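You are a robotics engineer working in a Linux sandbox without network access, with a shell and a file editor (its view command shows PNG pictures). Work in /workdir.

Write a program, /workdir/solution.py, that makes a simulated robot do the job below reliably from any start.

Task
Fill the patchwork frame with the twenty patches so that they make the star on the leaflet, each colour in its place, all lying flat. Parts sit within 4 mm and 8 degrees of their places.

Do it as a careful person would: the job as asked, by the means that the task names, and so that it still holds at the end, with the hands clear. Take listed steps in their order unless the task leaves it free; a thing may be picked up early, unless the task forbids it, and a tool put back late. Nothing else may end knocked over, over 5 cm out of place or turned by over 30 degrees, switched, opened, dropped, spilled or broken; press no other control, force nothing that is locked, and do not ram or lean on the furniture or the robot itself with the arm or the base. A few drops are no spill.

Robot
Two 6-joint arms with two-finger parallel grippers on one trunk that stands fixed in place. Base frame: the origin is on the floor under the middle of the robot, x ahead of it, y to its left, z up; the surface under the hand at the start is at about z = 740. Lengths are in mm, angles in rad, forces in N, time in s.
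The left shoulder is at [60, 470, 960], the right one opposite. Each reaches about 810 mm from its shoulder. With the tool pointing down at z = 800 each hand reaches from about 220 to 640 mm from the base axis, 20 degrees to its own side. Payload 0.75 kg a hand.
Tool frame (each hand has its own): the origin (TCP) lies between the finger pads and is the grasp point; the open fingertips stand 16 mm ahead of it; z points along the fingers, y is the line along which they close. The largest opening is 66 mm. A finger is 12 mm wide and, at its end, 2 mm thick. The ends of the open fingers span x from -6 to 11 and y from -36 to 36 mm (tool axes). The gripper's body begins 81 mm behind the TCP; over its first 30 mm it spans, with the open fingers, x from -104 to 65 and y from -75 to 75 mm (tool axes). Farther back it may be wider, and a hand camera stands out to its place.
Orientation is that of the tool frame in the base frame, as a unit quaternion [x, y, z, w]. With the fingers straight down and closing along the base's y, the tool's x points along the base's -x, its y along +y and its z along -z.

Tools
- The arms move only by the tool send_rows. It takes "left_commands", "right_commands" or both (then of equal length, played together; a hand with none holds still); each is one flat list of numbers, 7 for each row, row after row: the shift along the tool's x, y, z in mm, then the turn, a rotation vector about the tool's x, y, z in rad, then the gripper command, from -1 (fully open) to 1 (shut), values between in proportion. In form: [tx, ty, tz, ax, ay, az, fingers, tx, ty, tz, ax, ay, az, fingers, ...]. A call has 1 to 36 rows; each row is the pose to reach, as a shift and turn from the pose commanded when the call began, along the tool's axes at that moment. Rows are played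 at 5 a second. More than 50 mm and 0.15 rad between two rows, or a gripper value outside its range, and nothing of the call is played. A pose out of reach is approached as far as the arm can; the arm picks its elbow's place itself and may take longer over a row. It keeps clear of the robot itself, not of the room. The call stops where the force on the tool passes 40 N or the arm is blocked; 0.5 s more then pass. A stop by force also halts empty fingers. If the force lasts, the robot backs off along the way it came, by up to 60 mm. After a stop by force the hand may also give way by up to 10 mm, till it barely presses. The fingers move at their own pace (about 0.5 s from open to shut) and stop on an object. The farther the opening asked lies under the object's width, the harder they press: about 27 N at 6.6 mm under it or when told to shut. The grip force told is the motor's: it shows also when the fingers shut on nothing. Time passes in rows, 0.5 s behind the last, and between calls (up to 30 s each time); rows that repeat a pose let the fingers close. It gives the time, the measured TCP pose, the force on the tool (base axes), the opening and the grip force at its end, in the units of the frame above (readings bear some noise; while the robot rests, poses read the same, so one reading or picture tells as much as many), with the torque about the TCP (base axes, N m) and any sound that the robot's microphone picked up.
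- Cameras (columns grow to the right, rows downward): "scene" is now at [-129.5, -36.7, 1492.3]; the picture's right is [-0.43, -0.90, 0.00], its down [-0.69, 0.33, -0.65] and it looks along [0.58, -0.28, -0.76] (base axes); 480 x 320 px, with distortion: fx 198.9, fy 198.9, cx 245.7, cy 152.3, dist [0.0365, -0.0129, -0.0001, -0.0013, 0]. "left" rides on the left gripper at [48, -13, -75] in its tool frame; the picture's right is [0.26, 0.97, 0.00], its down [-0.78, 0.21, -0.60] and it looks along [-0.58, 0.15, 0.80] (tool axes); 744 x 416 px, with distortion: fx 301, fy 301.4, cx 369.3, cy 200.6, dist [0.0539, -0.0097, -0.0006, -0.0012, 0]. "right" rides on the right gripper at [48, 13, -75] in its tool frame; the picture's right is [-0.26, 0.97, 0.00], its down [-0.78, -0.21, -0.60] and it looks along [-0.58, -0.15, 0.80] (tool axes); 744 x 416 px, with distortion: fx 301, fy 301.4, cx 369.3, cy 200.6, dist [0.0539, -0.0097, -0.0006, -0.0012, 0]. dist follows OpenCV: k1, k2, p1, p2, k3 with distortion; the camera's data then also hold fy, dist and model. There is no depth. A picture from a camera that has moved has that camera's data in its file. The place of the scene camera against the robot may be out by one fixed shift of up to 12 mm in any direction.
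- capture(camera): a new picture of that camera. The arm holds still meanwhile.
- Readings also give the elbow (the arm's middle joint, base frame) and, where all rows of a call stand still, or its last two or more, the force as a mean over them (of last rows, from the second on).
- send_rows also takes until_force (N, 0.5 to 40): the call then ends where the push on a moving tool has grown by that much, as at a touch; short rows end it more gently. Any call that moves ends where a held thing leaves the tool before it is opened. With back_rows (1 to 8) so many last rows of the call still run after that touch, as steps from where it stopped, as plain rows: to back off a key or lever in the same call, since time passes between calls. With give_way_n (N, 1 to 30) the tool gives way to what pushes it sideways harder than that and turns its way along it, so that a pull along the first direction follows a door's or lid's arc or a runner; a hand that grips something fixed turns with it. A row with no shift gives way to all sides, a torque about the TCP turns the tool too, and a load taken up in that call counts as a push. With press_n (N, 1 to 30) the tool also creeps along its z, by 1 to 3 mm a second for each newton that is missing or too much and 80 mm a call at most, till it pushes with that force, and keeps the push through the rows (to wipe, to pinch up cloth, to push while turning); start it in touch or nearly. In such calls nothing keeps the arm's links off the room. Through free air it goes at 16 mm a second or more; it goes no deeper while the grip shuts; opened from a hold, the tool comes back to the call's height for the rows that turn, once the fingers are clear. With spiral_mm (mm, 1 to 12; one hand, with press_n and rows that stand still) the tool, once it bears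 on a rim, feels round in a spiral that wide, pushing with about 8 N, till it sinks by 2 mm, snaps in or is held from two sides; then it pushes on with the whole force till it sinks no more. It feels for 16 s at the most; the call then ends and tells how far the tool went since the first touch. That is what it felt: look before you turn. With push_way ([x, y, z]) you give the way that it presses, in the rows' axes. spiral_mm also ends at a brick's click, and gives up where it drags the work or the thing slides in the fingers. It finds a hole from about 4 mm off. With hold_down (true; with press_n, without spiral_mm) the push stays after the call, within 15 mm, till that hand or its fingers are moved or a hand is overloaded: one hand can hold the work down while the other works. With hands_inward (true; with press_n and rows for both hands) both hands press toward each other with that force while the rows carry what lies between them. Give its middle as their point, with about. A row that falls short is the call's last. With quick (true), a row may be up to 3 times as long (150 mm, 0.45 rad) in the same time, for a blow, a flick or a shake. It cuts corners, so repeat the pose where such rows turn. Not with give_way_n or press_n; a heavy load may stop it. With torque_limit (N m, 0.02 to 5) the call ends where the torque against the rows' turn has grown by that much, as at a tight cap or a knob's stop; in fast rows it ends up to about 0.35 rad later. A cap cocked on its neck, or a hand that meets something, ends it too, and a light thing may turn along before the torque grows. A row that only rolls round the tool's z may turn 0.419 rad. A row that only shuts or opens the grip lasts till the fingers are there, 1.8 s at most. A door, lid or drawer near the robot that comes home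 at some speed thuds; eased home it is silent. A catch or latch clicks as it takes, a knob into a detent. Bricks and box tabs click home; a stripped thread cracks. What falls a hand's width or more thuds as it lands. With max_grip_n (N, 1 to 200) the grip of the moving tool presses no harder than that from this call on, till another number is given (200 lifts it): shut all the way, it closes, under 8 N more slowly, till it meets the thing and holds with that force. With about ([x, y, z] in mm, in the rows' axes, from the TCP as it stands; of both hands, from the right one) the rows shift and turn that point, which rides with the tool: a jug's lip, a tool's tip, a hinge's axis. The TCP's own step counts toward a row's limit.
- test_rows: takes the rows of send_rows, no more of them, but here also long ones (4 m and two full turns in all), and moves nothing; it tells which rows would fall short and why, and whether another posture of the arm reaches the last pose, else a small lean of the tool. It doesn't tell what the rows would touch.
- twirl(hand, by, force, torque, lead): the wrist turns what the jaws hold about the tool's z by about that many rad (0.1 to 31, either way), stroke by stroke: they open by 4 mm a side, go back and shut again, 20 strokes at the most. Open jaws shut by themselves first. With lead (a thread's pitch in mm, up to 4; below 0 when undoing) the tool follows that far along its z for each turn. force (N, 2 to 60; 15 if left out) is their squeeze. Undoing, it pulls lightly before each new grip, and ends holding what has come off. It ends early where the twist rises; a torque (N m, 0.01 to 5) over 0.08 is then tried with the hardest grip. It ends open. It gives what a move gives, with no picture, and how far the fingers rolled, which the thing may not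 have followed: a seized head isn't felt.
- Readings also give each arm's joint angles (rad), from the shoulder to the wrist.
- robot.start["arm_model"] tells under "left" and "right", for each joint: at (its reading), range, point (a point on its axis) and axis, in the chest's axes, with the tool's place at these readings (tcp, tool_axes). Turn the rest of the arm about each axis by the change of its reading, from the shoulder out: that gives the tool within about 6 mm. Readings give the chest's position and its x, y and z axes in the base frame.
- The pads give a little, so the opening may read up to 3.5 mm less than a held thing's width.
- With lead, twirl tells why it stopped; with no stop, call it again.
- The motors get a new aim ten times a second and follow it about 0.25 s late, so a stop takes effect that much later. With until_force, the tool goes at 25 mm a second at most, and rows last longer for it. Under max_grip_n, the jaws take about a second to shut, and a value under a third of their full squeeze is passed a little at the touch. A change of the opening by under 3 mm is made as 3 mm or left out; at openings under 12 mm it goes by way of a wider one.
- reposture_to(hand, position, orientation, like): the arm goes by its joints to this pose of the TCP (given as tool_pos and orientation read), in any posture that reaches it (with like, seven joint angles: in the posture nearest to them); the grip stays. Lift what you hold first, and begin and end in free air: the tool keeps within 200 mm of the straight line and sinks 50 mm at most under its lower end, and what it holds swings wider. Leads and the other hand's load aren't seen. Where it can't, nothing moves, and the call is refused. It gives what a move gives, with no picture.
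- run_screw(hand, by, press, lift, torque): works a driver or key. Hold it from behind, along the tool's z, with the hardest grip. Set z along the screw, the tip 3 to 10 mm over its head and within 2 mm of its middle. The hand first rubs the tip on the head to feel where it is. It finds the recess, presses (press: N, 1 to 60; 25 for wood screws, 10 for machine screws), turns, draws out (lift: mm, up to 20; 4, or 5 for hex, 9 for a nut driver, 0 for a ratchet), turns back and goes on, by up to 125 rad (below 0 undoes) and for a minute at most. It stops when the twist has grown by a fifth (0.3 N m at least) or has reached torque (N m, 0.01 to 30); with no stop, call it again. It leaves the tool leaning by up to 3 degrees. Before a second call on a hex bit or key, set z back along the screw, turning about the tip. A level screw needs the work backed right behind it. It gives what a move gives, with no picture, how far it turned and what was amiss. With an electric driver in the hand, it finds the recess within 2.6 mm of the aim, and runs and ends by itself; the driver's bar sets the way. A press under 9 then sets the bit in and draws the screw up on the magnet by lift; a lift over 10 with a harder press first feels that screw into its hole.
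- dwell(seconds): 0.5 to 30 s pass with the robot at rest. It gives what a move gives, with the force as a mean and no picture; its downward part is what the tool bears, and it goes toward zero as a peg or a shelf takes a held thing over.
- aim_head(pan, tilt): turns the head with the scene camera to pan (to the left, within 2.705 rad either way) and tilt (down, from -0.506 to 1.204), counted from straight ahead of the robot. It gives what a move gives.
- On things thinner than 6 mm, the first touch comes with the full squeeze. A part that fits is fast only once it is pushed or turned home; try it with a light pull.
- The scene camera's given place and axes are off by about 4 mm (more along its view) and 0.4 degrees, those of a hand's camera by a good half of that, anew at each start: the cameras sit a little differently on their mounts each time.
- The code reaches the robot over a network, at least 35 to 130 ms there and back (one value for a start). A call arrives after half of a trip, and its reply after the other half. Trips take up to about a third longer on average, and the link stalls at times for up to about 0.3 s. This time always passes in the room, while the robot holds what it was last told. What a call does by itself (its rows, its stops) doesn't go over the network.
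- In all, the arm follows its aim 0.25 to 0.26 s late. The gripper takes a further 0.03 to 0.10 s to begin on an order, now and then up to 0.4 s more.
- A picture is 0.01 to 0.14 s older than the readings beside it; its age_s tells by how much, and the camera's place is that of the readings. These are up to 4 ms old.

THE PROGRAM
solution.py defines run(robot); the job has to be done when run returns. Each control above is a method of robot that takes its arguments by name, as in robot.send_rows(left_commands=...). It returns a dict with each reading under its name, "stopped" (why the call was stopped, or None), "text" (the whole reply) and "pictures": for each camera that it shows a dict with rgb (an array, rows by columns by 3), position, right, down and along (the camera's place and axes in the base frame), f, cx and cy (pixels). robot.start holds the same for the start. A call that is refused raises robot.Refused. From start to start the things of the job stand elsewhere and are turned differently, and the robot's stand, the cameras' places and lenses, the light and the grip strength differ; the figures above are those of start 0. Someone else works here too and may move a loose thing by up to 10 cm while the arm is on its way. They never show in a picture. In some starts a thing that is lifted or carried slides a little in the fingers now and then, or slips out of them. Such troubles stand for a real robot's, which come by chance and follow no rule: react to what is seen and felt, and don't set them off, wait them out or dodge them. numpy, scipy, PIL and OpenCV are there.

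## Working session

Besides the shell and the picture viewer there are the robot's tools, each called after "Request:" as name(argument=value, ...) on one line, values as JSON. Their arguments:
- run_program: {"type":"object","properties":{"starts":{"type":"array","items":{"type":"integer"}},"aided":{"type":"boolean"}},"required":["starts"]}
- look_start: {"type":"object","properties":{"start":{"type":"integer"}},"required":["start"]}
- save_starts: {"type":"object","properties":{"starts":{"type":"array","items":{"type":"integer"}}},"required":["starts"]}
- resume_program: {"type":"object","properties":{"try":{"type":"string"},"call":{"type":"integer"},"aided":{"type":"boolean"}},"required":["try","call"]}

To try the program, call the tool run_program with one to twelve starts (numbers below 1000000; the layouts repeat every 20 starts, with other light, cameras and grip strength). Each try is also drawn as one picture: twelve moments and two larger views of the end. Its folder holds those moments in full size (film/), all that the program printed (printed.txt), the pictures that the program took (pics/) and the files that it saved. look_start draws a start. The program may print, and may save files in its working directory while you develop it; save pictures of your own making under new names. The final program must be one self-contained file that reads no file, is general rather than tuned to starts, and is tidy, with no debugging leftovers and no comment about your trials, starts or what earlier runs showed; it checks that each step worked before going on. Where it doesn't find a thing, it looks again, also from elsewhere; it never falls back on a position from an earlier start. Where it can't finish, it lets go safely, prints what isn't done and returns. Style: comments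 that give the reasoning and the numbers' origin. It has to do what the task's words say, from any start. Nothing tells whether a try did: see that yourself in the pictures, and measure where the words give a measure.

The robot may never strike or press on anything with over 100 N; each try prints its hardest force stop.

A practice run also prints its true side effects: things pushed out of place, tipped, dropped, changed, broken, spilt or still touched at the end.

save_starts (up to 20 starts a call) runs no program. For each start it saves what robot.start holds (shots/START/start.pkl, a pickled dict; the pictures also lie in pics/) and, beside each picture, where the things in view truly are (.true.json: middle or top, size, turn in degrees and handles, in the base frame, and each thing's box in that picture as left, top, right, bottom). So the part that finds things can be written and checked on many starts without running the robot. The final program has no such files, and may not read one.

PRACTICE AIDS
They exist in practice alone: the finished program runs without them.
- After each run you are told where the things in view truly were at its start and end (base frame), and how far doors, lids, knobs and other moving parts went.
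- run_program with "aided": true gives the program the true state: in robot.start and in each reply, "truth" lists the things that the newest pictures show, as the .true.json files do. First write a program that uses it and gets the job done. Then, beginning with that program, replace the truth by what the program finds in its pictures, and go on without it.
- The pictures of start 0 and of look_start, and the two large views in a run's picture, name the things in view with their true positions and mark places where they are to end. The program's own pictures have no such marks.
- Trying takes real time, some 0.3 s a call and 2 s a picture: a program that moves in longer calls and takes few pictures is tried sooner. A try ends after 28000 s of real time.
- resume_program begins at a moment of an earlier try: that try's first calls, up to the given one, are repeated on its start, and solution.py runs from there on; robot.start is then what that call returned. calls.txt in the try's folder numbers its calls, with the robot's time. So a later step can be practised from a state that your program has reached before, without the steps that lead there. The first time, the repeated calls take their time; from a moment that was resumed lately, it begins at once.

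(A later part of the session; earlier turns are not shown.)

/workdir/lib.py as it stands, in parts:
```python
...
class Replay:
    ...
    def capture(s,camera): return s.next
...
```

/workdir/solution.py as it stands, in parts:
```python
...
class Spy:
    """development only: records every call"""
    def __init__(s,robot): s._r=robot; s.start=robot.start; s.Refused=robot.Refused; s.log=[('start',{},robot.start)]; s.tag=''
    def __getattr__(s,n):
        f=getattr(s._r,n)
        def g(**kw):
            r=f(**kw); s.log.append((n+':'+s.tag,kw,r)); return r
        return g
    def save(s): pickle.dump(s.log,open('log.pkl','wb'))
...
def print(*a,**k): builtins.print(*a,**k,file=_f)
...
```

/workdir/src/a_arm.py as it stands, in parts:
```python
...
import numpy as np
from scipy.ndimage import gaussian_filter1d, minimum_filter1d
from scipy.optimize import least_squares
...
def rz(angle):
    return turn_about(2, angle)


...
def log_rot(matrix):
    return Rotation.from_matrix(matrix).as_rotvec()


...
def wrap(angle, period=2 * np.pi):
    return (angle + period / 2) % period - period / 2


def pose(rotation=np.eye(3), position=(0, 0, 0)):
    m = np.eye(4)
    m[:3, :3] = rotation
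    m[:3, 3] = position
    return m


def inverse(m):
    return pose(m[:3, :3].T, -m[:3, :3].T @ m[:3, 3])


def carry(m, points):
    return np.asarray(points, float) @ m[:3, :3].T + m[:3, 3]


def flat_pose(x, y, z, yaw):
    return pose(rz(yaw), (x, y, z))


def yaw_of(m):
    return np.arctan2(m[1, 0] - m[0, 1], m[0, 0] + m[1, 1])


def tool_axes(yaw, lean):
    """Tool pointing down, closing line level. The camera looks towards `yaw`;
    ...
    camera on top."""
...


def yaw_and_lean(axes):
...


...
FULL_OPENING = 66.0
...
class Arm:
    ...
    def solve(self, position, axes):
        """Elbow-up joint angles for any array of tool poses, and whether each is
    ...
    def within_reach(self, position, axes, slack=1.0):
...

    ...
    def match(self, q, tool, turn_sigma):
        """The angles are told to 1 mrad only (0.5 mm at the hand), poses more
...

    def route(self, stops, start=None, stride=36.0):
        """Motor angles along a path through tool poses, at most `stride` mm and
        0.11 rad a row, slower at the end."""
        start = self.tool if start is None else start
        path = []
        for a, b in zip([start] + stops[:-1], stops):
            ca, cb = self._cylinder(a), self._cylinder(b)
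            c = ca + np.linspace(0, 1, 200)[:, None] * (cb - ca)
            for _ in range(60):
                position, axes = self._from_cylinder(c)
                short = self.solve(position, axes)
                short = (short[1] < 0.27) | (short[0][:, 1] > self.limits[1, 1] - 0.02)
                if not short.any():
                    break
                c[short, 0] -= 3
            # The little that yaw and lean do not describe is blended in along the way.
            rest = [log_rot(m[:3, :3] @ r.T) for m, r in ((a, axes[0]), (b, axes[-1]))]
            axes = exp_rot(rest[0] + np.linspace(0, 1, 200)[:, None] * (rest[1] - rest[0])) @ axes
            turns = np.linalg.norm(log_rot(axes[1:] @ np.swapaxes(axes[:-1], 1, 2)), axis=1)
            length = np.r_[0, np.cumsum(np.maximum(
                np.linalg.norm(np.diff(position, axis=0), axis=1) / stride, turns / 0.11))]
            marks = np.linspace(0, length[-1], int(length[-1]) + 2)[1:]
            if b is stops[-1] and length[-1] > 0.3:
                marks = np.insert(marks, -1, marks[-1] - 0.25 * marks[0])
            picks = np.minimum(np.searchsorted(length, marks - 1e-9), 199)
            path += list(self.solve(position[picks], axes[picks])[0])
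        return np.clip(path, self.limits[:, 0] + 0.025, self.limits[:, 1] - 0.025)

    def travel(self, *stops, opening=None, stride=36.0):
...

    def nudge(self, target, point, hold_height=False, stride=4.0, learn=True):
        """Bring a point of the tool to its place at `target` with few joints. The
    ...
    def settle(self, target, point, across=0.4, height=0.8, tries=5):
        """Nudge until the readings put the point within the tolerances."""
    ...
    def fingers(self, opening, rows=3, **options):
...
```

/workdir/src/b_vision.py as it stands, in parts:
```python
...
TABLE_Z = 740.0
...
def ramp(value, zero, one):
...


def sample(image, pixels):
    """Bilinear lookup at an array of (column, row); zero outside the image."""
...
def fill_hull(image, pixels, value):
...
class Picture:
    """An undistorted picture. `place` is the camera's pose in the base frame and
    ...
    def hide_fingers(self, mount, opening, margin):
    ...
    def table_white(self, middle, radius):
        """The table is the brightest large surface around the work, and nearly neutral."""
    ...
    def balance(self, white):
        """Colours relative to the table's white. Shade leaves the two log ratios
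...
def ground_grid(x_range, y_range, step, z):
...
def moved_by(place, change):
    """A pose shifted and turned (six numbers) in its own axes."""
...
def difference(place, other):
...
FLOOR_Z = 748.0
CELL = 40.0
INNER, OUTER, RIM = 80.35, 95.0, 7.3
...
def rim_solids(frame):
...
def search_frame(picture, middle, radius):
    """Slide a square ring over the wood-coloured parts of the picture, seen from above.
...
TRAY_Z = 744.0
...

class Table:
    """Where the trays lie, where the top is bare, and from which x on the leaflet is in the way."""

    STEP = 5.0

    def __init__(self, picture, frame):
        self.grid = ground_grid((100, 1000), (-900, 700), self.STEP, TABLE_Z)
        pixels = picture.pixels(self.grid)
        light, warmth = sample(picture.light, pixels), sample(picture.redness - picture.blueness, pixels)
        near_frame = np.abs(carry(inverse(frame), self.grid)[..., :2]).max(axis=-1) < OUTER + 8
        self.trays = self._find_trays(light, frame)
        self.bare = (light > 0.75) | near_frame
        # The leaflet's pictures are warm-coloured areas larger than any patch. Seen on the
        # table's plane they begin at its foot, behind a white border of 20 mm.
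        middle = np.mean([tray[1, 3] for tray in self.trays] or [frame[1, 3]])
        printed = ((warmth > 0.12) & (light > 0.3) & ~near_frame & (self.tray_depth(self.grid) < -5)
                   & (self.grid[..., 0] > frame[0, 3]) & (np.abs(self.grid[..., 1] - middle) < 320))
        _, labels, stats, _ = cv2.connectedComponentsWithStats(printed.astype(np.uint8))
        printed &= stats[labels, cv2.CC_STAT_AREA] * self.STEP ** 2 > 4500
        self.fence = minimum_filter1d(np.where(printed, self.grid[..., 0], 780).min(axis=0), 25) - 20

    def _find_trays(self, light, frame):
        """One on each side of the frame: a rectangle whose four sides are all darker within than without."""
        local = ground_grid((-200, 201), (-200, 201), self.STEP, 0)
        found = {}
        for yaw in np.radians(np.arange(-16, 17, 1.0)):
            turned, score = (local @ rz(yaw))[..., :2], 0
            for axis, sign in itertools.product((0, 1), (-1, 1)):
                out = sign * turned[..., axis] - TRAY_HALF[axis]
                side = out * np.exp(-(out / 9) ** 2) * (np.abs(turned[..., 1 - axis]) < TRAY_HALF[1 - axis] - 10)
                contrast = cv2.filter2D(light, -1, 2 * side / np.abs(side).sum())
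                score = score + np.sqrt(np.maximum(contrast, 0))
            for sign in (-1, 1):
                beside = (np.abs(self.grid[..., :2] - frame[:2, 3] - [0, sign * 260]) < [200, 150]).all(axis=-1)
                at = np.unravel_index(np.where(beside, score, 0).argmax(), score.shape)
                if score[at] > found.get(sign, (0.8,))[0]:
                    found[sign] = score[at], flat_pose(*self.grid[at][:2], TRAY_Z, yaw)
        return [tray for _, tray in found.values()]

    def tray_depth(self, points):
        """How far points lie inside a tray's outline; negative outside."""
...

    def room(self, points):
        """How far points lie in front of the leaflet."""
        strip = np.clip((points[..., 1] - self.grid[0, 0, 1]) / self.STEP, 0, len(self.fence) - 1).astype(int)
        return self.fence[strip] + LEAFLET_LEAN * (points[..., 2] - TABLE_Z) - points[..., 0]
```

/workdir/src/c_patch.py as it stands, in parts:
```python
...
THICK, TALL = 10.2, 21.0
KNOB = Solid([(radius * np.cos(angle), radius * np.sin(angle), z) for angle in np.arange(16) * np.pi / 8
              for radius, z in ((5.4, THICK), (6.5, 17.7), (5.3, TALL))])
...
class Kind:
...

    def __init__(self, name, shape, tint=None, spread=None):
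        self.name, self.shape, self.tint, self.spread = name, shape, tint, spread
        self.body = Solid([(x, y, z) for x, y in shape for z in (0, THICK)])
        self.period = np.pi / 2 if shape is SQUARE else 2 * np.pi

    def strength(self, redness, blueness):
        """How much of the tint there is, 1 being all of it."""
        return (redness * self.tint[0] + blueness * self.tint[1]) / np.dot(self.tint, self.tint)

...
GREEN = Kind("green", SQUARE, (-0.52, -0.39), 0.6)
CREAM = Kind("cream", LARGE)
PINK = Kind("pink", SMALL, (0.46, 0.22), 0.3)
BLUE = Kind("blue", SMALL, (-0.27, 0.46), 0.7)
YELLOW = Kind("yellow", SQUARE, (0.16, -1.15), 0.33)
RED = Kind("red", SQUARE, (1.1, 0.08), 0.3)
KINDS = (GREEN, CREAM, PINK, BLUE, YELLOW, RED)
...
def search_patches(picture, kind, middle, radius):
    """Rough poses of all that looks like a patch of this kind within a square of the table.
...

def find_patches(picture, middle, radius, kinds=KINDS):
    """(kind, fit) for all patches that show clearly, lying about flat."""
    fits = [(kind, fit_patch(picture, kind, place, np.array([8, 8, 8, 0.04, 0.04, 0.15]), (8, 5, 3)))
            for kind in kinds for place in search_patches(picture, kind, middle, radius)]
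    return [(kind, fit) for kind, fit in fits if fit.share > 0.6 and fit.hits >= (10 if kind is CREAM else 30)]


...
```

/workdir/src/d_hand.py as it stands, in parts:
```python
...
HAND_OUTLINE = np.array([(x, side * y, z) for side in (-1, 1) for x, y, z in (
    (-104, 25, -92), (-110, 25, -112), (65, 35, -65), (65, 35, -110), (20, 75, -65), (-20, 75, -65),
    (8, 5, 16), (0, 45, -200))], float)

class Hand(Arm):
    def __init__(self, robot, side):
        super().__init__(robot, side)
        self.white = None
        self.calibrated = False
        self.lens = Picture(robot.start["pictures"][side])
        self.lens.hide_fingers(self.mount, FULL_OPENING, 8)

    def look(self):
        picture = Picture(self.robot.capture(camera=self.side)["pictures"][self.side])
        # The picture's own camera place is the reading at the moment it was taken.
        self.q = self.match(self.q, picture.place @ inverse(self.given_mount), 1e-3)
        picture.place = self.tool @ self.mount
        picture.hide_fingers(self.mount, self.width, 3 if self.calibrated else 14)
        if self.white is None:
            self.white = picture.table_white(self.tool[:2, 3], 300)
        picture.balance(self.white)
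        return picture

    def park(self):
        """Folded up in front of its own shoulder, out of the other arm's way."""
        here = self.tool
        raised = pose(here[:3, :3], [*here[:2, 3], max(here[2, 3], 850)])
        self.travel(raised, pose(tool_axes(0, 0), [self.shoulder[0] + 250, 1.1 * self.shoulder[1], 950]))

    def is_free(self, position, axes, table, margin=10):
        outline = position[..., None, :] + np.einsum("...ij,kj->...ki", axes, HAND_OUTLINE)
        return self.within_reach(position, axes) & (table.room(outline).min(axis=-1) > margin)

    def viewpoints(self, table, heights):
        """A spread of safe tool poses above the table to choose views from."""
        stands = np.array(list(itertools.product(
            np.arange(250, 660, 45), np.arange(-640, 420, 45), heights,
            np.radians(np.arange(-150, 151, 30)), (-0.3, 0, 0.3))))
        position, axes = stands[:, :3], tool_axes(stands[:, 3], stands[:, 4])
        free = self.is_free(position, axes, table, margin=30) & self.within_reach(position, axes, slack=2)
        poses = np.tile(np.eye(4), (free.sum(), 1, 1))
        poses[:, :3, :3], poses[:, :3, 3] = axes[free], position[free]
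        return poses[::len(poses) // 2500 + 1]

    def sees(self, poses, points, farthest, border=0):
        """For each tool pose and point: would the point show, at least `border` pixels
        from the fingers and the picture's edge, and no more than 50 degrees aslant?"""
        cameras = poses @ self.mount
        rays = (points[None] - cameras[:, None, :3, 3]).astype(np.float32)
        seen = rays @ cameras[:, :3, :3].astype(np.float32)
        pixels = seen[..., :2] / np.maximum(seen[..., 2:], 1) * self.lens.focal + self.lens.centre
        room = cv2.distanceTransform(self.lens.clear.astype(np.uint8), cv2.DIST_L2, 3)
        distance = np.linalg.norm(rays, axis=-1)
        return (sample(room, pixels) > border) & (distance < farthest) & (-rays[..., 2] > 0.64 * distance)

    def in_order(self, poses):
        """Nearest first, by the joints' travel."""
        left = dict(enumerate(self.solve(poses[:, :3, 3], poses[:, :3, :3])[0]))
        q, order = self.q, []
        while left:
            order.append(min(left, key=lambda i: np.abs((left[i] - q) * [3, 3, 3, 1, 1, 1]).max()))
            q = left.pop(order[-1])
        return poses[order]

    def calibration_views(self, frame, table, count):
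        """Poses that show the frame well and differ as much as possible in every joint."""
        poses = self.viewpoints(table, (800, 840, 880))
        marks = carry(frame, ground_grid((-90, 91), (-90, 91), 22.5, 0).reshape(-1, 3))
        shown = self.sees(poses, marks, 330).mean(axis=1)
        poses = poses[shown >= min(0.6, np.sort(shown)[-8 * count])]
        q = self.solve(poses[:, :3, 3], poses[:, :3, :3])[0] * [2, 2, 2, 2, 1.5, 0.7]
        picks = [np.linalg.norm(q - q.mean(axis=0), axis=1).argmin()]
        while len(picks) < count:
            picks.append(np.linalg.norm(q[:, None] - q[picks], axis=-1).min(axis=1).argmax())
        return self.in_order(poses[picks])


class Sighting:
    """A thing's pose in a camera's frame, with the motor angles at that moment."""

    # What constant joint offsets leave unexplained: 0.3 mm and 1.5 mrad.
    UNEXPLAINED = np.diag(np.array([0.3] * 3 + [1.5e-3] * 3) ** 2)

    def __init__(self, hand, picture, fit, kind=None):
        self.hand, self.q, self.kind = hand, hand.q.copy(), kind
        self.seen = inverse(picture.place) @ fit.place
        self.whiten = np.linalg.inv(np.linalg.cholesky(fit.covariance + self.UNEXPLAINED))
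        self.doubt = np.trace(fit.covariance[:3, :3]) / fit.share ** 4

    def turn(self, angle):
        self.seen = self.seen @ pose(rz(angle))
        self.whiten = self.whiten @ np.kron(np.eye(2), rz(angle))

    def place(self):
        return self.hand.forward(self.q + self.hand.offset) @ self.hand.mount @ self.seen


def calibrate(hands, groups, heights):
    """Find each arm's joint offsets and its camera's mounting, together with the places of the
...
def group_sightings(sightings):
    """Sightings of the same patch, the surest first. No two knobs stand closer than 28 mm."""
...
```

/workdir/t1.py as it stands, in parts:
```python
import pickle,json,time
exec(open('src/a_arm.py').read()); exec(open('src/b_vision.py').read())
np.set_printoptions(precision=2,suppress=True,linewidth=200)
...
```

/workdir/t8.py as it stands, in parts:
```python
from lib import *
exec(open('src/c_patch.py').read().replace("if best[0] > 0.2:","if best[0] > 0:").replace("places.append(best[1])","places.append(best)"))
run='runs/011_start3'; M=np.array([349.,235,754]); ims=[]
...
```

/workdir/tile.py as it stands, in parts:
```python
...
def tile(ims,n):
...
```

View /workdir/v/a.png

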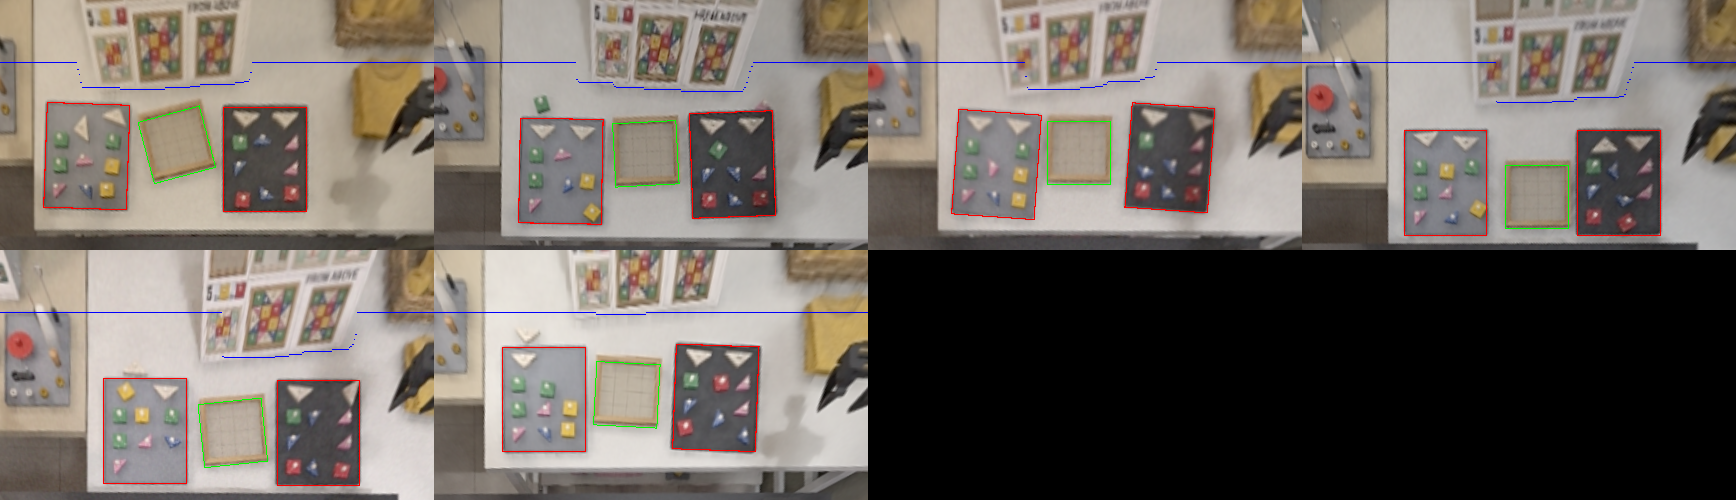

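```bash
cd /workdir && python3 - <<'E'
s=open('src/b_vision.py').read()
a=s.index("class Table:"); b=s.index("    def _find_trays")
s=s[:a]+'''class Table:
    """Where the trays lie, where the top is bare, and from which x on the leaflet is in the way."""

    STEP = 5.0
    FAR = 780.0      # beyond any reach

    def __init__(self, picture, frame):
        self.grid = ground_grid((100, 1000), (-900, 700), self.STEP, TABLE_Z)
        pixels = picture.pixels(self.grid)
        light, warmth = sample(picture.light, pixels), sample(picture.redness - picture.blueness, pixels)
        near_frame = np.abs(carry(inverse(frame), self.grid)[..., :2]).max(axis=-1) < OUTER + 15
        self.trays = self._find_trays(light, frame)
        self.bare = (light > 0.75) & ~near_frame
        middle = np.mean([tray[1, 3] for tray in self.trays] or [frame[1, 3]])
        self.fence = self._find_leaflet(
            (warmth > 0.12) & (light > 0.3) & ~near_frame & (self.tray_depth(self.grid) < -5)
            & (self.grid[..., 0] > frame[0, 3]) & (np.abs(self.grid[..., 1] - middle) < 320))

    def _find_leaflet(self, warm):
        """Its pictures are warm-coloured areas larger than any patch. Seen on the table's plane they
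        begin at its foot, behind a white border of 20 mm; paler pictures add up to 170 mm at a side."""
        _, labels, stats, _ = cv2.connectedComponentsWithStats(warm.astype(np.uint8))
        x, y, _ = self.grid[warm & (stats[labels, cv2.CC_STAT_AREA] * self.STEP ** 2 > 4500)].T
        strips = self.grid[0, :, 1]
        if not len(x):
            return np.full(len(strips), self.FAR)
        foot, slope = max(((x - slope * (y - y.mean())).min(), slope) for slope in np.arange(-0.3, 0.31, 0.02))
        beside = np.maximum(y.min() - strips, strips - y.max()) > 170
        return np.where(beside, self.FAR, foot - 20 + slope * (strips - y.mean()))

'''+s[b:]
s=s.replace('''    def room(self, points):''','''    def level(self, point):
        return TRAY_Z if self.tray_depth(point) > 0 else TABLE_Z

    def cell_of(self, points):
        """Column and row in the grid, as `sample` takes them."""
        return (np.asarray(points)[..., 1::-1] - self.grid[0, 0, 1::-1]) / self.STEP

    def room(self, points):''')
s=s.replace("strip = np.clip((points[..., 1] - self.grid[0, 0, 1]) / self.STEP, 0, len(self.fence) - 1).astype(int)","strip = np.clip(self.cell_of(points)[..., 0], 0, len(self.fence) - 1).astype(int)")
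open('src/b_vision.py','w').write(s)
s=open('src/a_arm.py').read()
s=s.replace("from scipy.ndimage import gaussian_filter1d, minimum_filter1d","from scipy.ndimage import gaussian_filter1d")
open('src/a_arm.py','w').write(s)
E
python3 t2.py; cp v/a.png v/b.png;  python3 t2.py runs/011_start{3,4,6,10,15,17} runs/010_start{0,14}; python3 -c "
import cv2,numpy as np
cv2.imwrite('v/a.png',cv2.resize(np.vstack([cv2.imread('v/a.png'),cv2.imread('v/b.png')]),None,fx=.8,fy=.8,interpolation=cv2.INTER_AREA))"
```

```text
0.3940584659576416
0.4107692241668701
```

View /workdir/v/a.png

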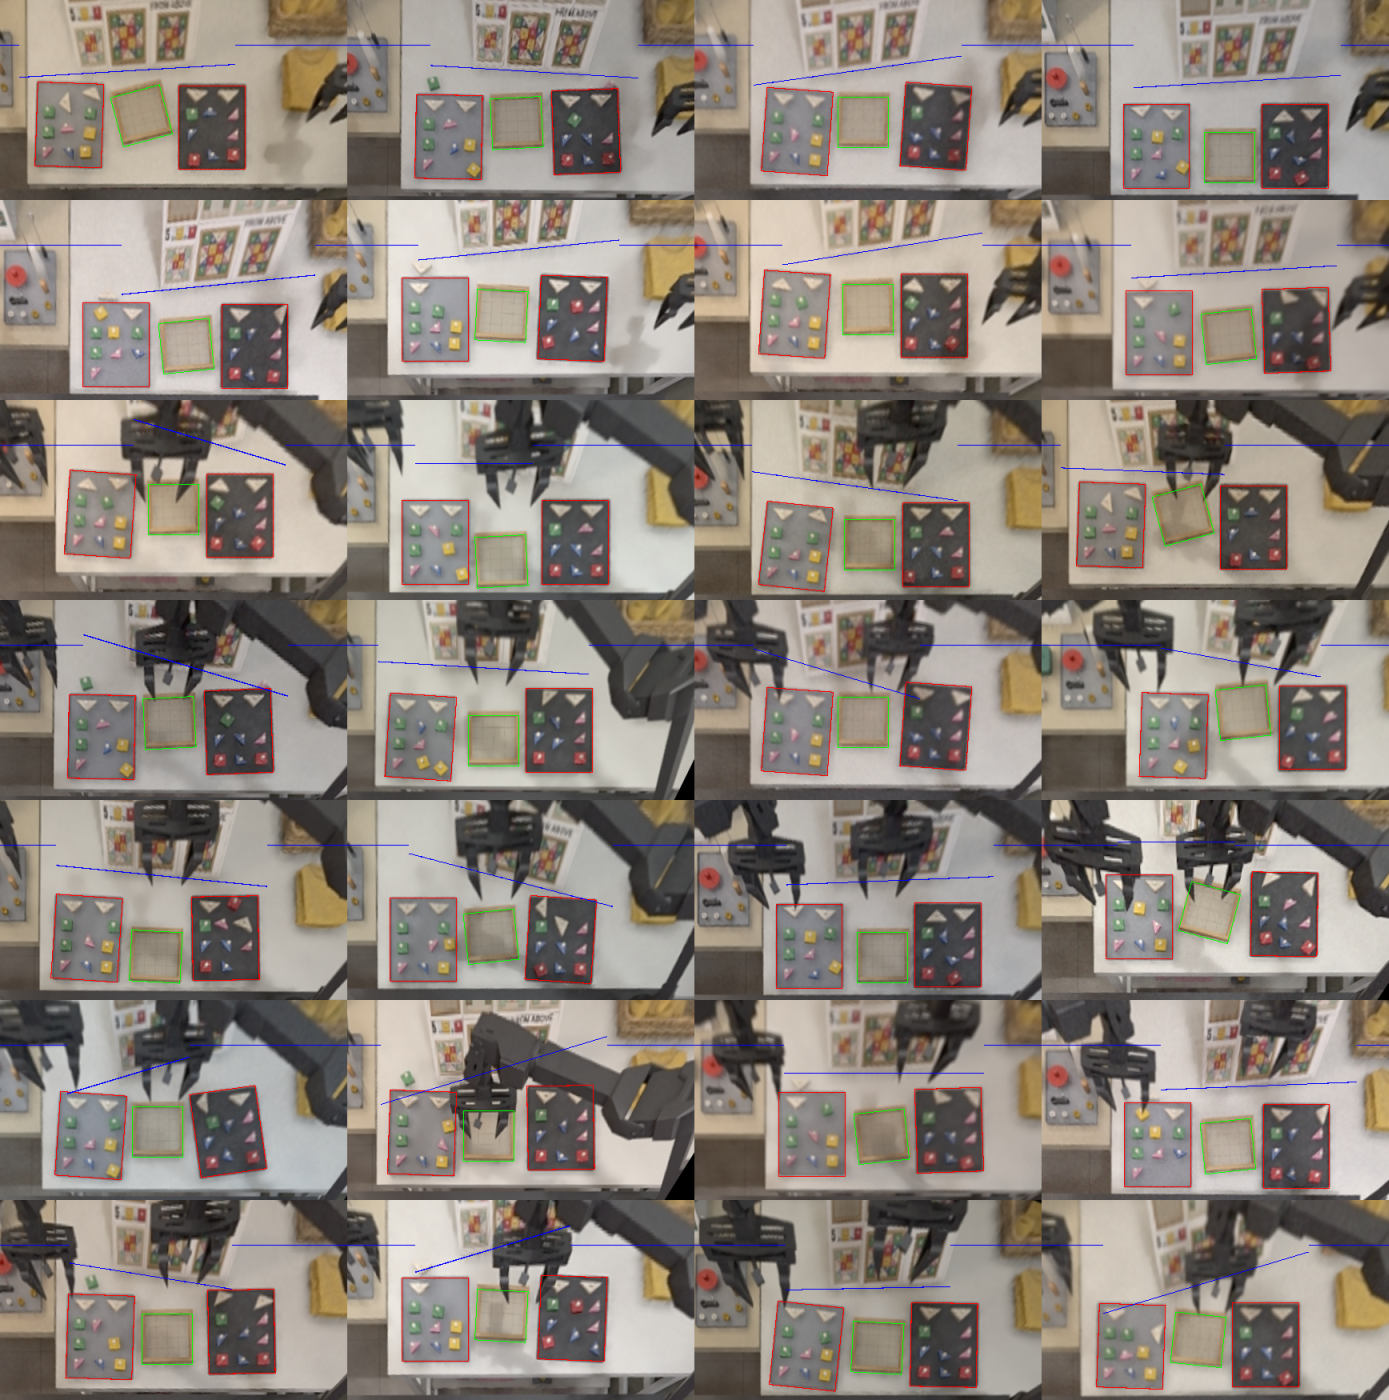

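```bash
cd /workdir && python3 - <<'E'
s=open('src/a_arm.py').read()
s=s.replace('''                short = self.solve(position, axes)
                short = (short[1] < 0.27) | (short[0][:, 1] > self.limits[1, 1] - 0.02)
                if not short.any():
                    break
                c[short, 0] -= 3
''','''                too_far = self.too_far(position, axes)
                if not too_far.any():
                    break
                c[too_far, 0] -= 3
''')
s=s.replace('''    def route(self, stops''','''    def too_far(self, position, axes):
        """Where a path has to be drawn in towards the shoulder."""
        q, bend = self.solve(position, axes)
        return (bend < 0.27) | (q[:, 1] > self.limits[1, 1] - 0.02)

    def route(self, stops''')
s=s.replace('''def yaw_of(m):''','''def levelled(m, z):
    return flat_pose(m[0, 3], m[1, 3], z, yaw_of(m))


def raised(m, by):
    return pose(position=(0, 0, by)) @ m


def yaw_of(m):''')
open('src/a_arm.py','w').write(s)

s=open('src/d_hand.py').read()
a=s.index("class Hand(Arm):"); b=s.index("class Sighting:")
s=s[:a]+'''class Hand(Arm):
    def __init__(self, robot, side):
        super().__init__(robot, side)
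        self.white = self.table = None
        self.calibrated = self.parked = False
        self.lens = Picture(robot.start["pictures"][side])
        self.lens.hide_fingers(self.mount, FULL_OPENING, 8)

    def look(self):
        picture = Picture(self.robot.capture(camera=self.side)["pictures"][self.side])
        # The picture's own camera place is the reading at the moment it was taken.
        self.q = self.match(self.q, picture.place @ inverse(self.given_mount), 1e-3)
        picture.place = self.tool @ self.mount
        picture.hide_fingers(self.mount, self.width, 3 if self.calibrated else 14)
        if self.white is None:
            self.white = picture.table_white(self.tool[:2, 3], 300)
        picture.balance(self.white)
        return picture

    def park(self):
        """Folded up in front of its own shoulder, out of the other arm's way."""
        if not self.parked:
            self.travel(raised(self.tool, max(0, 850 - self.tool[2, 3])),
                        pose(tool_axes(0, 0), [self.shoulder[0] + 250, 1.1 * self.shoulder[1], 950]))
        self.parked = True

    def room(self, position, axes):
        """How far the whole hand stays in front of the leaflet."""
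        return self.table.room(position[..., None, :] + HAND_OUTLINE @ np.swapaxes(axes, -1, -2)).min(axis=-1)

    def too_far(self, position, axes):
        too_far = super().too_far(position, axes)
        if self.table:
            room = self.room(position, axes)
            too_far |= room < min(room[0], room[-1], 15) - 1
        return too_far

    def viewpoints(self, heights):
        """A spread of safe tool poses above the table to choose views from."""
        stands = np.array(list(itertools.product(
            np.arange(250, 660, 45), np.arange(-640, 420, 45), heights,
            np.radians(np.arange(-150, 151, 30)), (-0.3, 0, 0.3))))
        position, axes = stands[:, :3], tool_axes(stands[:, 3], stands[:, 4])
        free = self.within_reach(position, axes, slack=2) & (self.room(position, axes) > 30)
        poses = np.tile(np.eye(4), (free.sum(), 1, 1))
        poses[:, :3, :3], poses[:, :3, 3] = axes[free], position[free]
        return poses[::len(poses) // 2500 + 1]

    def sees(self, poses, points, farthest, border=0):
        """For each tool pose and point: would the point show, at least `border` pixels
        from the fingers and the picture's edge, and no more than 50 degrees aslant?"""
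        cameras = poses @ self.mount
        rays = (points[None] - cameras[:, None, :3, 3]).astype(np.float32)
        seen = rays @ cameras[:, :3, :3].astype(np.float32)
        pixels = seen[..., :2] / np.maximum(seen[..., 2:], 1) * self.lens.focal + self.lens.centre
        room = cv2.distanceTransform(np.pad(self.lens.clear, 1).astype(np.uint8), cv2.DIST_L2, 3)[1:-1, 1:-1]
        distance = np.linalg.norm(rays, axis=-1)
        return (sample(room, pixels) > border) & (distance < farthest) & (-rays[..., 2] > 0.64 * distance)

    def in_order(self, poses):
        """Nearest first, by the joints' travel."""
        left = dict(enumerate(self.solve(poses[:, :3, 3], poses[:, :3, :3])[0]))
        q, order = self.q, []
        while left:
            order.append(min(left, key=lambda i: np.abs((left[i] - q) * [3, 3, 3, 1, 1, 1]).max()))
            q = left.pop(order[-1])
        return poses[order]

    def calibration_views(self, frame, count):
        """Poses that show the frame well and differ as much as possible in every joint."""
        poses = self.viewpoints((800, 840, 880))
        marks = carry(frame, ground_grid((-90, 91), (-90, 91), 22.5, 0).reshape(-1, 3))
        shown = self.sees(poses, marks, 330).mean(axis=1)
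        poses = poses[shown >= min(0.6, np.sort(shown)[-8 * count])]
        q = self.solve(poses[:, :3, 3], poses[:, :3, :3])[0] * [2, 2, 2, 2, 1.5, 0.7]
        picks = [np.linalg.norm(q - q.mean(axis=0), axis=1).argmin()]
        while len(picks) < count:
            picks.append(np.linalg.norm(q[:, None] - q[picks], axis=-1).min(axis=1).argmax())
        return self.in_order(poses[picks])

    def covering_views(self, points, farthest, most):
        """Few poses that between them show as many of the points as can be seen."""
        poses = self.viewpoints((830, 860, 900))
        shown = self.sees(poses, points, farthest, border=45)
        unseen, picks = shown.any(axis=0), []
        while unseen.any() and len(picks) < most:
            picks.append((shown & unseen).sum(axis=1).argmax())
            unseen &= ~shown[picks[-1]]
        return self.in_order(poses[picks])


'''+s[b:]
open('src/d_hand.py','w').write(s)

s=open('src/c_patch.py').read()
a=s.index("def find_patches(")
s=s[:a]+'''def is_sure(kind, fit):
    """Enough of the patch agrees with the fit: 4 spots, or 40 mm of its outline."""
    return fit.share > 0.6 and fit.hits >= (8 if kind is CREAM else 20)


class Patch:
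    def __init__(self, kind, place):
        self.kind, self.place = kind, place

    def distance(self, place):
        return np.linalg.norm(self.place[:2, 3] - place[:2, 3])


def solids_of(patches):
    return [(solid, patch.place) for patch in patches for solid in (patch.kind.body, KNOB)]
'''
s=s.replace('''    def strength(self''','''    def corners(self, place):
        return self.shape @ place[..., :2, :2].swapaxes(-1, -2) + place[..., None, :2, 3]

    def strength(self''')
s=s.replace("def __init__(self, name, shape, tint=None, spread=None):\n        self.name, self.shape, self.tint, self.spread = name, shape, tint, spread","def __init__(self, name, shape, tint=None, spread=None):\n        self.name, self.shape, self.tint, self.spread = name, shape, tint, spread")
open('src/c_patch.py','w').write(s)
E
cat > src/e_plan.py <<'E'
# ----------------------------------------------------------------------------
# The star, and how to get a patch to its cell
# ----------------------------------------------------------------------------

# The leaflet's steps, in their order.
STEPS = ((GREEN,), (CREAM,), (PINK, BLUE), (YELLOW, RED))


class Cell:
    """A patch's place in the frame. It is laid a little outward of it, at `packed`: that
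    gathers the frame's play in the middle and leaves the last squares 2 mm all round."""

    def __init__(self, kind, place, packed):
        self.kind, self.place, self.packed = kind, place, packed


def star():
    """The leaflet's star is the same at every quarter turn, but for yellow and red taking turns
    in the middle. A right triangle's inscribed circle has a radius of 0.293 of a short side."""
    small, large = 0.293 * CELL, 0.293 * CELL * np.sqrt(2)
    cells = []
    for quarter in range(4):
        turn = pose(rz(quarter * np.pi / 2))
        for kind, x, y, yaw, (dx, dy) in (
                (GREEN, 1.5 * CELL, 1.5 * CELL, 0, (0.7, 0.7)),
                (CREAM, 2 * CELL - large, 0, 0, (0.7, 0)),
                (BLUE, CELL + small, CELL - small, -np.pi / 2, (1.3, 0.5)),
                (PINK, CELL + small, small - CELL, 0, (1.3, -0.5)),
                ((YELLOW, RED)[quarter % 2], CELL / 2, CELL / 2, 0, (1.0, 1.0))):
            cells.append(Cell(kind, turn @ flat_pose(x, y, 0, yaw), turn @ flat_pose(x + dx, y + dy, 0, yaw)))
    return cells


def deviation(kind, place, wanted):
    """Distance (mm) and turn (rad) between two poses of a patch."""
    return np.linalg.norm((place - wanted)[:2, 3]), abs(wrap(yaw_of(place) - yaw_of(wanted), kind.period))


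def widest_way_in(corners, others):
    """The shift of a patch's outline, in the frame's coordinates, that keeps it farthest from the
    rim and from other outlines, and that distance. More than 3.5 mm isn't sought."""
    shifts = ground_grid((-10, 10.1), (-10, 10.1), 0.25, 0).reshape(-1, 3)[:, :2]
    gap = INNER - np.abs(corners + shifts[:, None]).max(axis=(1, 2))
    for other in others:
        # Two convex outlines are as far apart as along the best of their sides' normals.
        sides = np.vstack([np.roll(outline, 1, axis=0) - outline for outline in (corners, other)])
        normals = np.vstack([sides, -sides])[:, ::-1] * [1, -1]
        normals /= np.linalg.norm(normals, axis=1, keepdims=True)
        apart = (other @ normals.T).min(axis=0) - (corners @ normals.T).max(axis=0)
        gap = np.minimum(gap, (apart - shifts @ normals.T).max(axis=1))
    best = (np.minimum(gap, 3.5) - 0.05 * np.linalg.norm(shifts, axis=1)).argmax()
    return shifts[best], gap[best]


# The pads hold the knob here (tool frame): 4 mm behind the fingertips, in the middle of their width.
GRIP_POINT = np.array([2.5, 0, 12.0])
# A patch is carried with its underside here, 16 mm over the knobs in the frame.
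CARRY_Z = 785.0
# Leaning the tool adds up to 120 mm of reach; at 35 degrees its bracket is 13 mm over the knobs.
LEANS = np.radians([-15, -8, 0, 8, 15, 20, 25, 30, 35])
YAWS = np.radians(np.arange(0, 360, 7.5))
# What an extra put-down costs, against 1 for a lean of 26 degrees or a joint near its limit.
REGRIP_COST = 3.0


def grip_pose(yaw, lean):
    """The tool in a patch's frame, with the fingertips' lower corner 1.5 mm over the plate."""
    axes = tool_axes(yaw, lean)
    height = THICK + 1.5 + 4.3 * np.cos(lean) + 5 * abs(np.sin(lean))
    return pose(axes, np.array([0, 0, height]) - axes @ GRIP_POINT)


GRIPS = np.array([[grip_pose(yaw, lean) for yaw in YAWS] for lean in LEANS])


def grip_costs(hands, places):
    """How awkward each grip is on a patch at each place, by place, hand, lean and yaw;
    infinite where the hand can't get there or lift it from there."""
    tools = np.asarray(places)[:, None, None] @ GRIPS
    position, axes = tools[..., :3, 3], tools[..., :3, :3]
    costs = []
    for hand in hands:
        q, bend = hand.solve(position, axes)
        room = hand.room(position, axes)
        to_limit = np.minimum(q - hand.limits[:, 0], hand.limits[:, 1] - q).min(axis=-1)
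        cost = ((LEANS[:, None] / 0.45) ** 2 + ramp(bend, 0.8, 0.4) + ramp(to_limit, 0.25, 0.05)
                + ramp(q[..., 4], 0.8, 0.4) + ramp(np.abs(q[..., 3]), 0.5, 1.4) + ramp(room, 40, 10))
        possible = (room > 10) & hand.within_reach(position, axes) & hand.within_reach(position + [0, 0, 45], axes)
        costs.append(np.where(possible, cost, np.inf).astype(np.float32))
    return np.stack(costs, axis=1)


def free_spots(table, frame, patches, kind):
    """Where a patch can be put down for a new grip: poses by spot and turn, and which of
    them lie flat on a tray or the bare table, 10 mm from everything else."""
    depth = table.tray_depth(table.grid)
    free = ((depth > 8) | ((depth < -4) & table.bare)) & (table.room(table.grid) > 0)
    free &= np.abs(carry(inverse(frame), table.grid)[..., :2]).max(axis=-1) > OUTER
    free = free.astype(np.uint8)
    for patch in patches:
        fill_hull(free, table.cell_of(patch.kind.corners(patch.place)), 0)
    distance = cv2.distanceTransform(free, cv2.DIST_L2, 3) * table.STEP
    middles = ground_grid((230, 600), (-520, 320), 20, 0).reshape(-1, 3)
    middles = middles[sample(distance, table.cell_of(middles)) > 26]
    places = np.array([[flat_pose(x, y, z, yaw) for yaw in YAWS]
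                       for (x, y, _), z in zip(middles, map(table.level, middles))]).reshape(-1, len(YAWS), 4, 4)
    corners = kind.corners(places)
    outline = np.concatenate([corners, (corners + np.roll(corners, 1, axis=2)) / 2], axis=2)
    return places, sample(distance, table.cell_of(outline)).min(axis=-1) > 10 + table.STEP


class Move:
    """One hand takes a patch with one grip and carries it to a place: in a cell, or else on a free spot."""

    def __init__(self, cost, hand, patch, grip, place, cell):
        self.cost, self.hand, self.patch, self.grip, self.place, self.cell = cost, hand, patch, grip, place, cell


def cheapest_move(hands, patch, places, cells, finish):
    """`finish` is what it costs to let go at each place with each grip, and all that follows."""
    total = finish + grip_costs(hands, [patch.place])
    at, hand, lean, yaw = np.unravel_index(total.argmin(), total.shape)
    return Move(total.min(), hands[hand], patch, GRIPS[lean, yaw], places[at], cells[at])


def spot_costs(hands, spots, free, finish):
    """What it costs to put a patch down on each spot with each grip and to get it from there to
    where `finish` says, through a second spot if need be."""
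    # Turning the patch on its spot only shifts the grips round.
    turned = (np.arange(len(YAWS))[:, None] + np.arange(len(YAWS))) % len(YAWS)
    costs = np.moveaxis(grip_costs(hands, spots[:, 0])[..., turned], 3, 1)[free] + REGRIP_COST / 2
    for _ in range(2):
        through = costs + (costs + finish).min(axis=(1, 2, 3), keepdims=True)
        finish = np.minimum(finish, through.min(axis=0))
    return through
E
cat > src/f_job.py <<'E'
# ----------------------------------------------------------------------------
# The job
# ----------------------------------------------------------------------------

# The knob is 13 mm wide: this leaves 5 mm on each side, and 4 mm to the next knobs in the star.
OPENING = 23.0
# The task allows 4 mm and 8 degrees; the pictures may be out by 0.7 mm and 2 degrees.
SEATED_WITHIN = (3.2, np.radians(5.5))
# How far a thing may be from where it is expected: x, y, z (mm) and the turns about them (rad).
ROUGHLY = np.array([8, 8, 8, 0.04, 0.04, 0.15])
LYING = np.array([5, 5, 1.0, 0.01, 0.01, 0.12])
SEATED = np.array([1.5, 1.5, 0.5, 0.005, 0.005, 0.04])
GRIPPED = np.array([2, 2, 0.7, 0.015, 0.015, 0.1])
FRAME_UNSEEN = np.array([20, 20, 20, 0.08, 0.08, 0.08])
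FRAME_KNOWN = np.array([2, 2, 0.7, 0.003, 0.003, 0.012])


class Setback(Exception):
    """A step did not work out; the job goes on from what is seen then."""


class Impossible(Exception):
    """The job cannot be finished."""


class Job:
    def __init__(self, robot):
        self.robot = robot
        self.hands = [Hand(robot, side) for side in ("right", "left")]
        self.hand = self.hands[0]
        self.cells, self.patches = star(), []
        self.frame = self.table = None
        self.held = self.in_hand = None

    def use(self, hand):
        """Only one arm is over the table at a time."""
        if hand is not self.hand:
            self.hand.park()
        self.hand, hand.parked = hand, False

    def view_from(self, hand, stand):
        self.use(hand)
        hand.travel(stand, opening=FULL_OPENING)
        return hand.look()

    # -- Getting to know the table and the arms --------------------------------

    def overview(self):
        """The scene camera's picture and the frame in it, with both arms out of the way."""
        for hand in self.hands:
            hand.park()
        for pan in (None, -0.2, -0.7, 0.3):
            if pan is not None:
                self.robot.aim_head(pan=pan, tilt=0.9)
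            picture = Picture(self.robot.capture(camera="scene")["pictures"]["scene"])
            ahead = np.array([450.0, -100.0])     # the middle of what the two arms reach
            picture.balance(picture.table_white(ahead, 400))
            frame, score = search_frame(picture, ahead, 350)
            if score > 0.2:
                return picture, frame
        raise Impossible("the frame is not in sight")

    def take_table(self, picture, frame):
        self.table = Table(picture, frame)
        for hand in self.hands:
            hand.table = self.table

    def locate_frame(self, picture, radius):
        """Search the picture for the frame, keeping to the same side as its far one."""
        place, score = search_frame(picture, self.frame[:2, 3], radius)
        place = flat_pose(*place[:3, 3], yaw_of(self.frame) + wrap(yaw_of(place) - yaw_of(self.frame), np.pi / 2))
        fit = fit_frame(picture, place, FRAME_UNSEEN, (24, 14, 8, 4, 3))
        level_sure = np.diag(fit.covariance)[3:].max() < 0.015 ** 2
        return fit if score > 0.3 and fit.share > 0.5 and fit.hits > 80 and level_sure else None

    def detect(self, picture, kinds=KINDS, around=None, radius=240):
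        """(kind, fit) for the patches that show clearly and lie about flat."""
        found = []
        for kind in kinds:
            for place in search_patches(picture, kind, (picture.place if around is None else around)[:2, 3], radius):
                fit = fit_patch(picture, kind, place, ROUGHLY, (8, 5, 3), self.solids_near(place, beyond=15))
                if is_sure(kind, fit) and self.table.room(fit.place[:3, 3]) > -40:
                    found.append((kind, fit))
        return found

    def table_points(self, around, radius):
        """Points of the table to be looked at, one every 25 mm."""
        points = ground_grid((230, 740), (-650, 450), 25, TRAY_Z + THICK).reshape(-1, 3)
        return points[(np.linalg.norm(points[:, :2] - around[:2, 3], axis=1) < radius) & (self.table.room(points) > -20)]

    def survey(self):
        """The hands are up to 25 mm and 6 degrees from where they are read, almost wholly through
        constant offsets in the joints. Looking at the frame and the patches from many postures
        gives those offsets and the places of all the things at once."""
        scene, rough = self.overview()
        self.take_table(scene, rough)
        of_patches = []
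        for _ in range(3):
            self.frame, of_frame = rough, []
            for hand in self.hands:
                for stand in hand.calibration_views(rough, 8):
                    picture = self.view_from(hand, stand)
                    fit = self.locate_frame(picture, 130)
                    of_frame += [Sighting(hand, picture, fit)] if fit else []
                    of_patches += [Sighting(hand, picture, fit, kind) for kind, fit in self.detect(picture)]
            # The views only count if the frame has stayed where it was.
            scene, rough = self.overview()
            if len(of_frame) >= 4 and np.abs(difference(self.frame, rough) * [1, 1, 1, 0, 0, 100]).max() < 8:
                break
        else:
            raise Impossible("the hand cameras don't get a steady view of the frame")
        points = self.table_points(rough, 600)
        points = points[self.table.tray_depth(points) > -60] if len(self.table.trays) == 2 else points
        for hand in self.hands:
            for stand in hand.covering_views(points[(points[:, 1] - rough[1, 3]) * hand.shoulder[1] > 0], 300, 9):
                picture = self.view_from(hand, stand)
                of_patches += [Sighting(hand, picture, fit, kind) for kind, fit in self.detect(picture)]
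        groups = []
        for _ in range(3):
            places, _ = calibrate(self.hands, [of_frame] + groups, [FLOOR_Z] + [TRAY_Z] * len(groups))
            self.frame, placed, groups = levelled(places[0], FLOOR_Z), zip(groups, places[1:]), group_sightings(of_patches)
        for hand in self.hands:
            hand.calibrated = True
        # The scene camera may be out by a fixed shift, which the frame gives away.
        scene.place[:2, 3] += (self.frame - rough)[:2, 3]
        self.take_table(scene, self.frame)
        for group, place in sorted(placed, key=lambda entry: -len(entry[0])):
            kind = group[0].kind
            if sum(patch.kind is kind for patch in self.patches) < sum(cell.kind is kind for cell in self.cells):
                self.note(kind, place)

    # -- Keeping track of things -----------------------------------------------

    def frame_distance(self, place):
        """How far a place is from the frame's middle, along the frame's sides."""
        return np.abs((inverse(self.frame) @ place)[:2, 3]).max()

    def resting(self, place):
        """The pose of a patch that lies flat there."""
        return levelled(place, self.frame[2, 3] if self.frame_distance(place) < INNER else self.table.level(place[:3, 3]))

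    def solids_near(self, place, beyond):
        near = [patch for patch in self.patches if beyond < patch.distance(place) < 75]
        return solids_of(near) + (rim_solids(self.frame) if self.frame_distance(place) < 130 else [])

    def note(self, kind, place):
        """Enter a patch that was seen, in place of any that was thought to lie there."""
        self.patches = [patch for patch in self.patches if patch.distance(place) > 15]
        self.patches.append(Patch(kind, self.resting(place)))
        self.table.make_room(place)

    def refit(self, picture, patch, sigma, reaches):
        prior = patch.place if patch is self.held else self.resting(patch.place)
        solids = [entry for entry in self.solids_near(prior, beyond=-1) if entry[1] is not patch.place]
        fit = fit_patch(picture, patch.kind, prior, sigma, reaches, solids)
        if is_sure(patch.kind, fit):
            patch.place = fit.place
        return is_sure(patch.kind, fit)

    def confirm(self, picture, patch):
        """Measure a patch that lies under the hand; forget it if it isn't there."""
        if self.refit(picture, patch, LYING, (14, 8, 4, 3)):
            return
        last = patch.place
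        for _, fit in self.detect(picture, [patch.kind], last, 20):
            patch.place = fit.place
            if deviation(patch.kind, fit.place, last)[1] < 0.2 and self.refit(picture, patch, LYING, (4, 3)):
                return
        self.lose(patch)
        raise Setback(f"a {patch.kind.name} patch is not where it was")

    def lose(self, patch):
        self.patches.remove(patch)
        self.hunt(patch.kind, patch.place, (50, 140))

    def hunt(self, kind, around, radii):
        """Look for a patch that is missing, in widening circles, till one turns up."""
        known = sum(patch.kind is kind for patch in self.patches)
        for radius in radii:
            points = self.table_points(around, radius)
            for hand in sorted(self.hands, key=lambda hand: np.linalg.norm(hand.shoulder - around[:3, 3])):
                for stand in hand.covering_views(points, 230 + radius / 3, 2 + radius // 40):
                    picture = self.view_from(hand, stand)
                    for _, fit in self.detect(picture, [kind]):
                        if all(patch.distance(fit.place) > 15 or patch.kind is not kind for patch in self.patches):
                            self.note(kind, fit.place)
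                    if sum(patch.kind is kind for patch in self.patches) > known:
                        return True
        return False

    def watch_frame(self, picture, around):
        """Follow the frame, and the patches in it near a place."""
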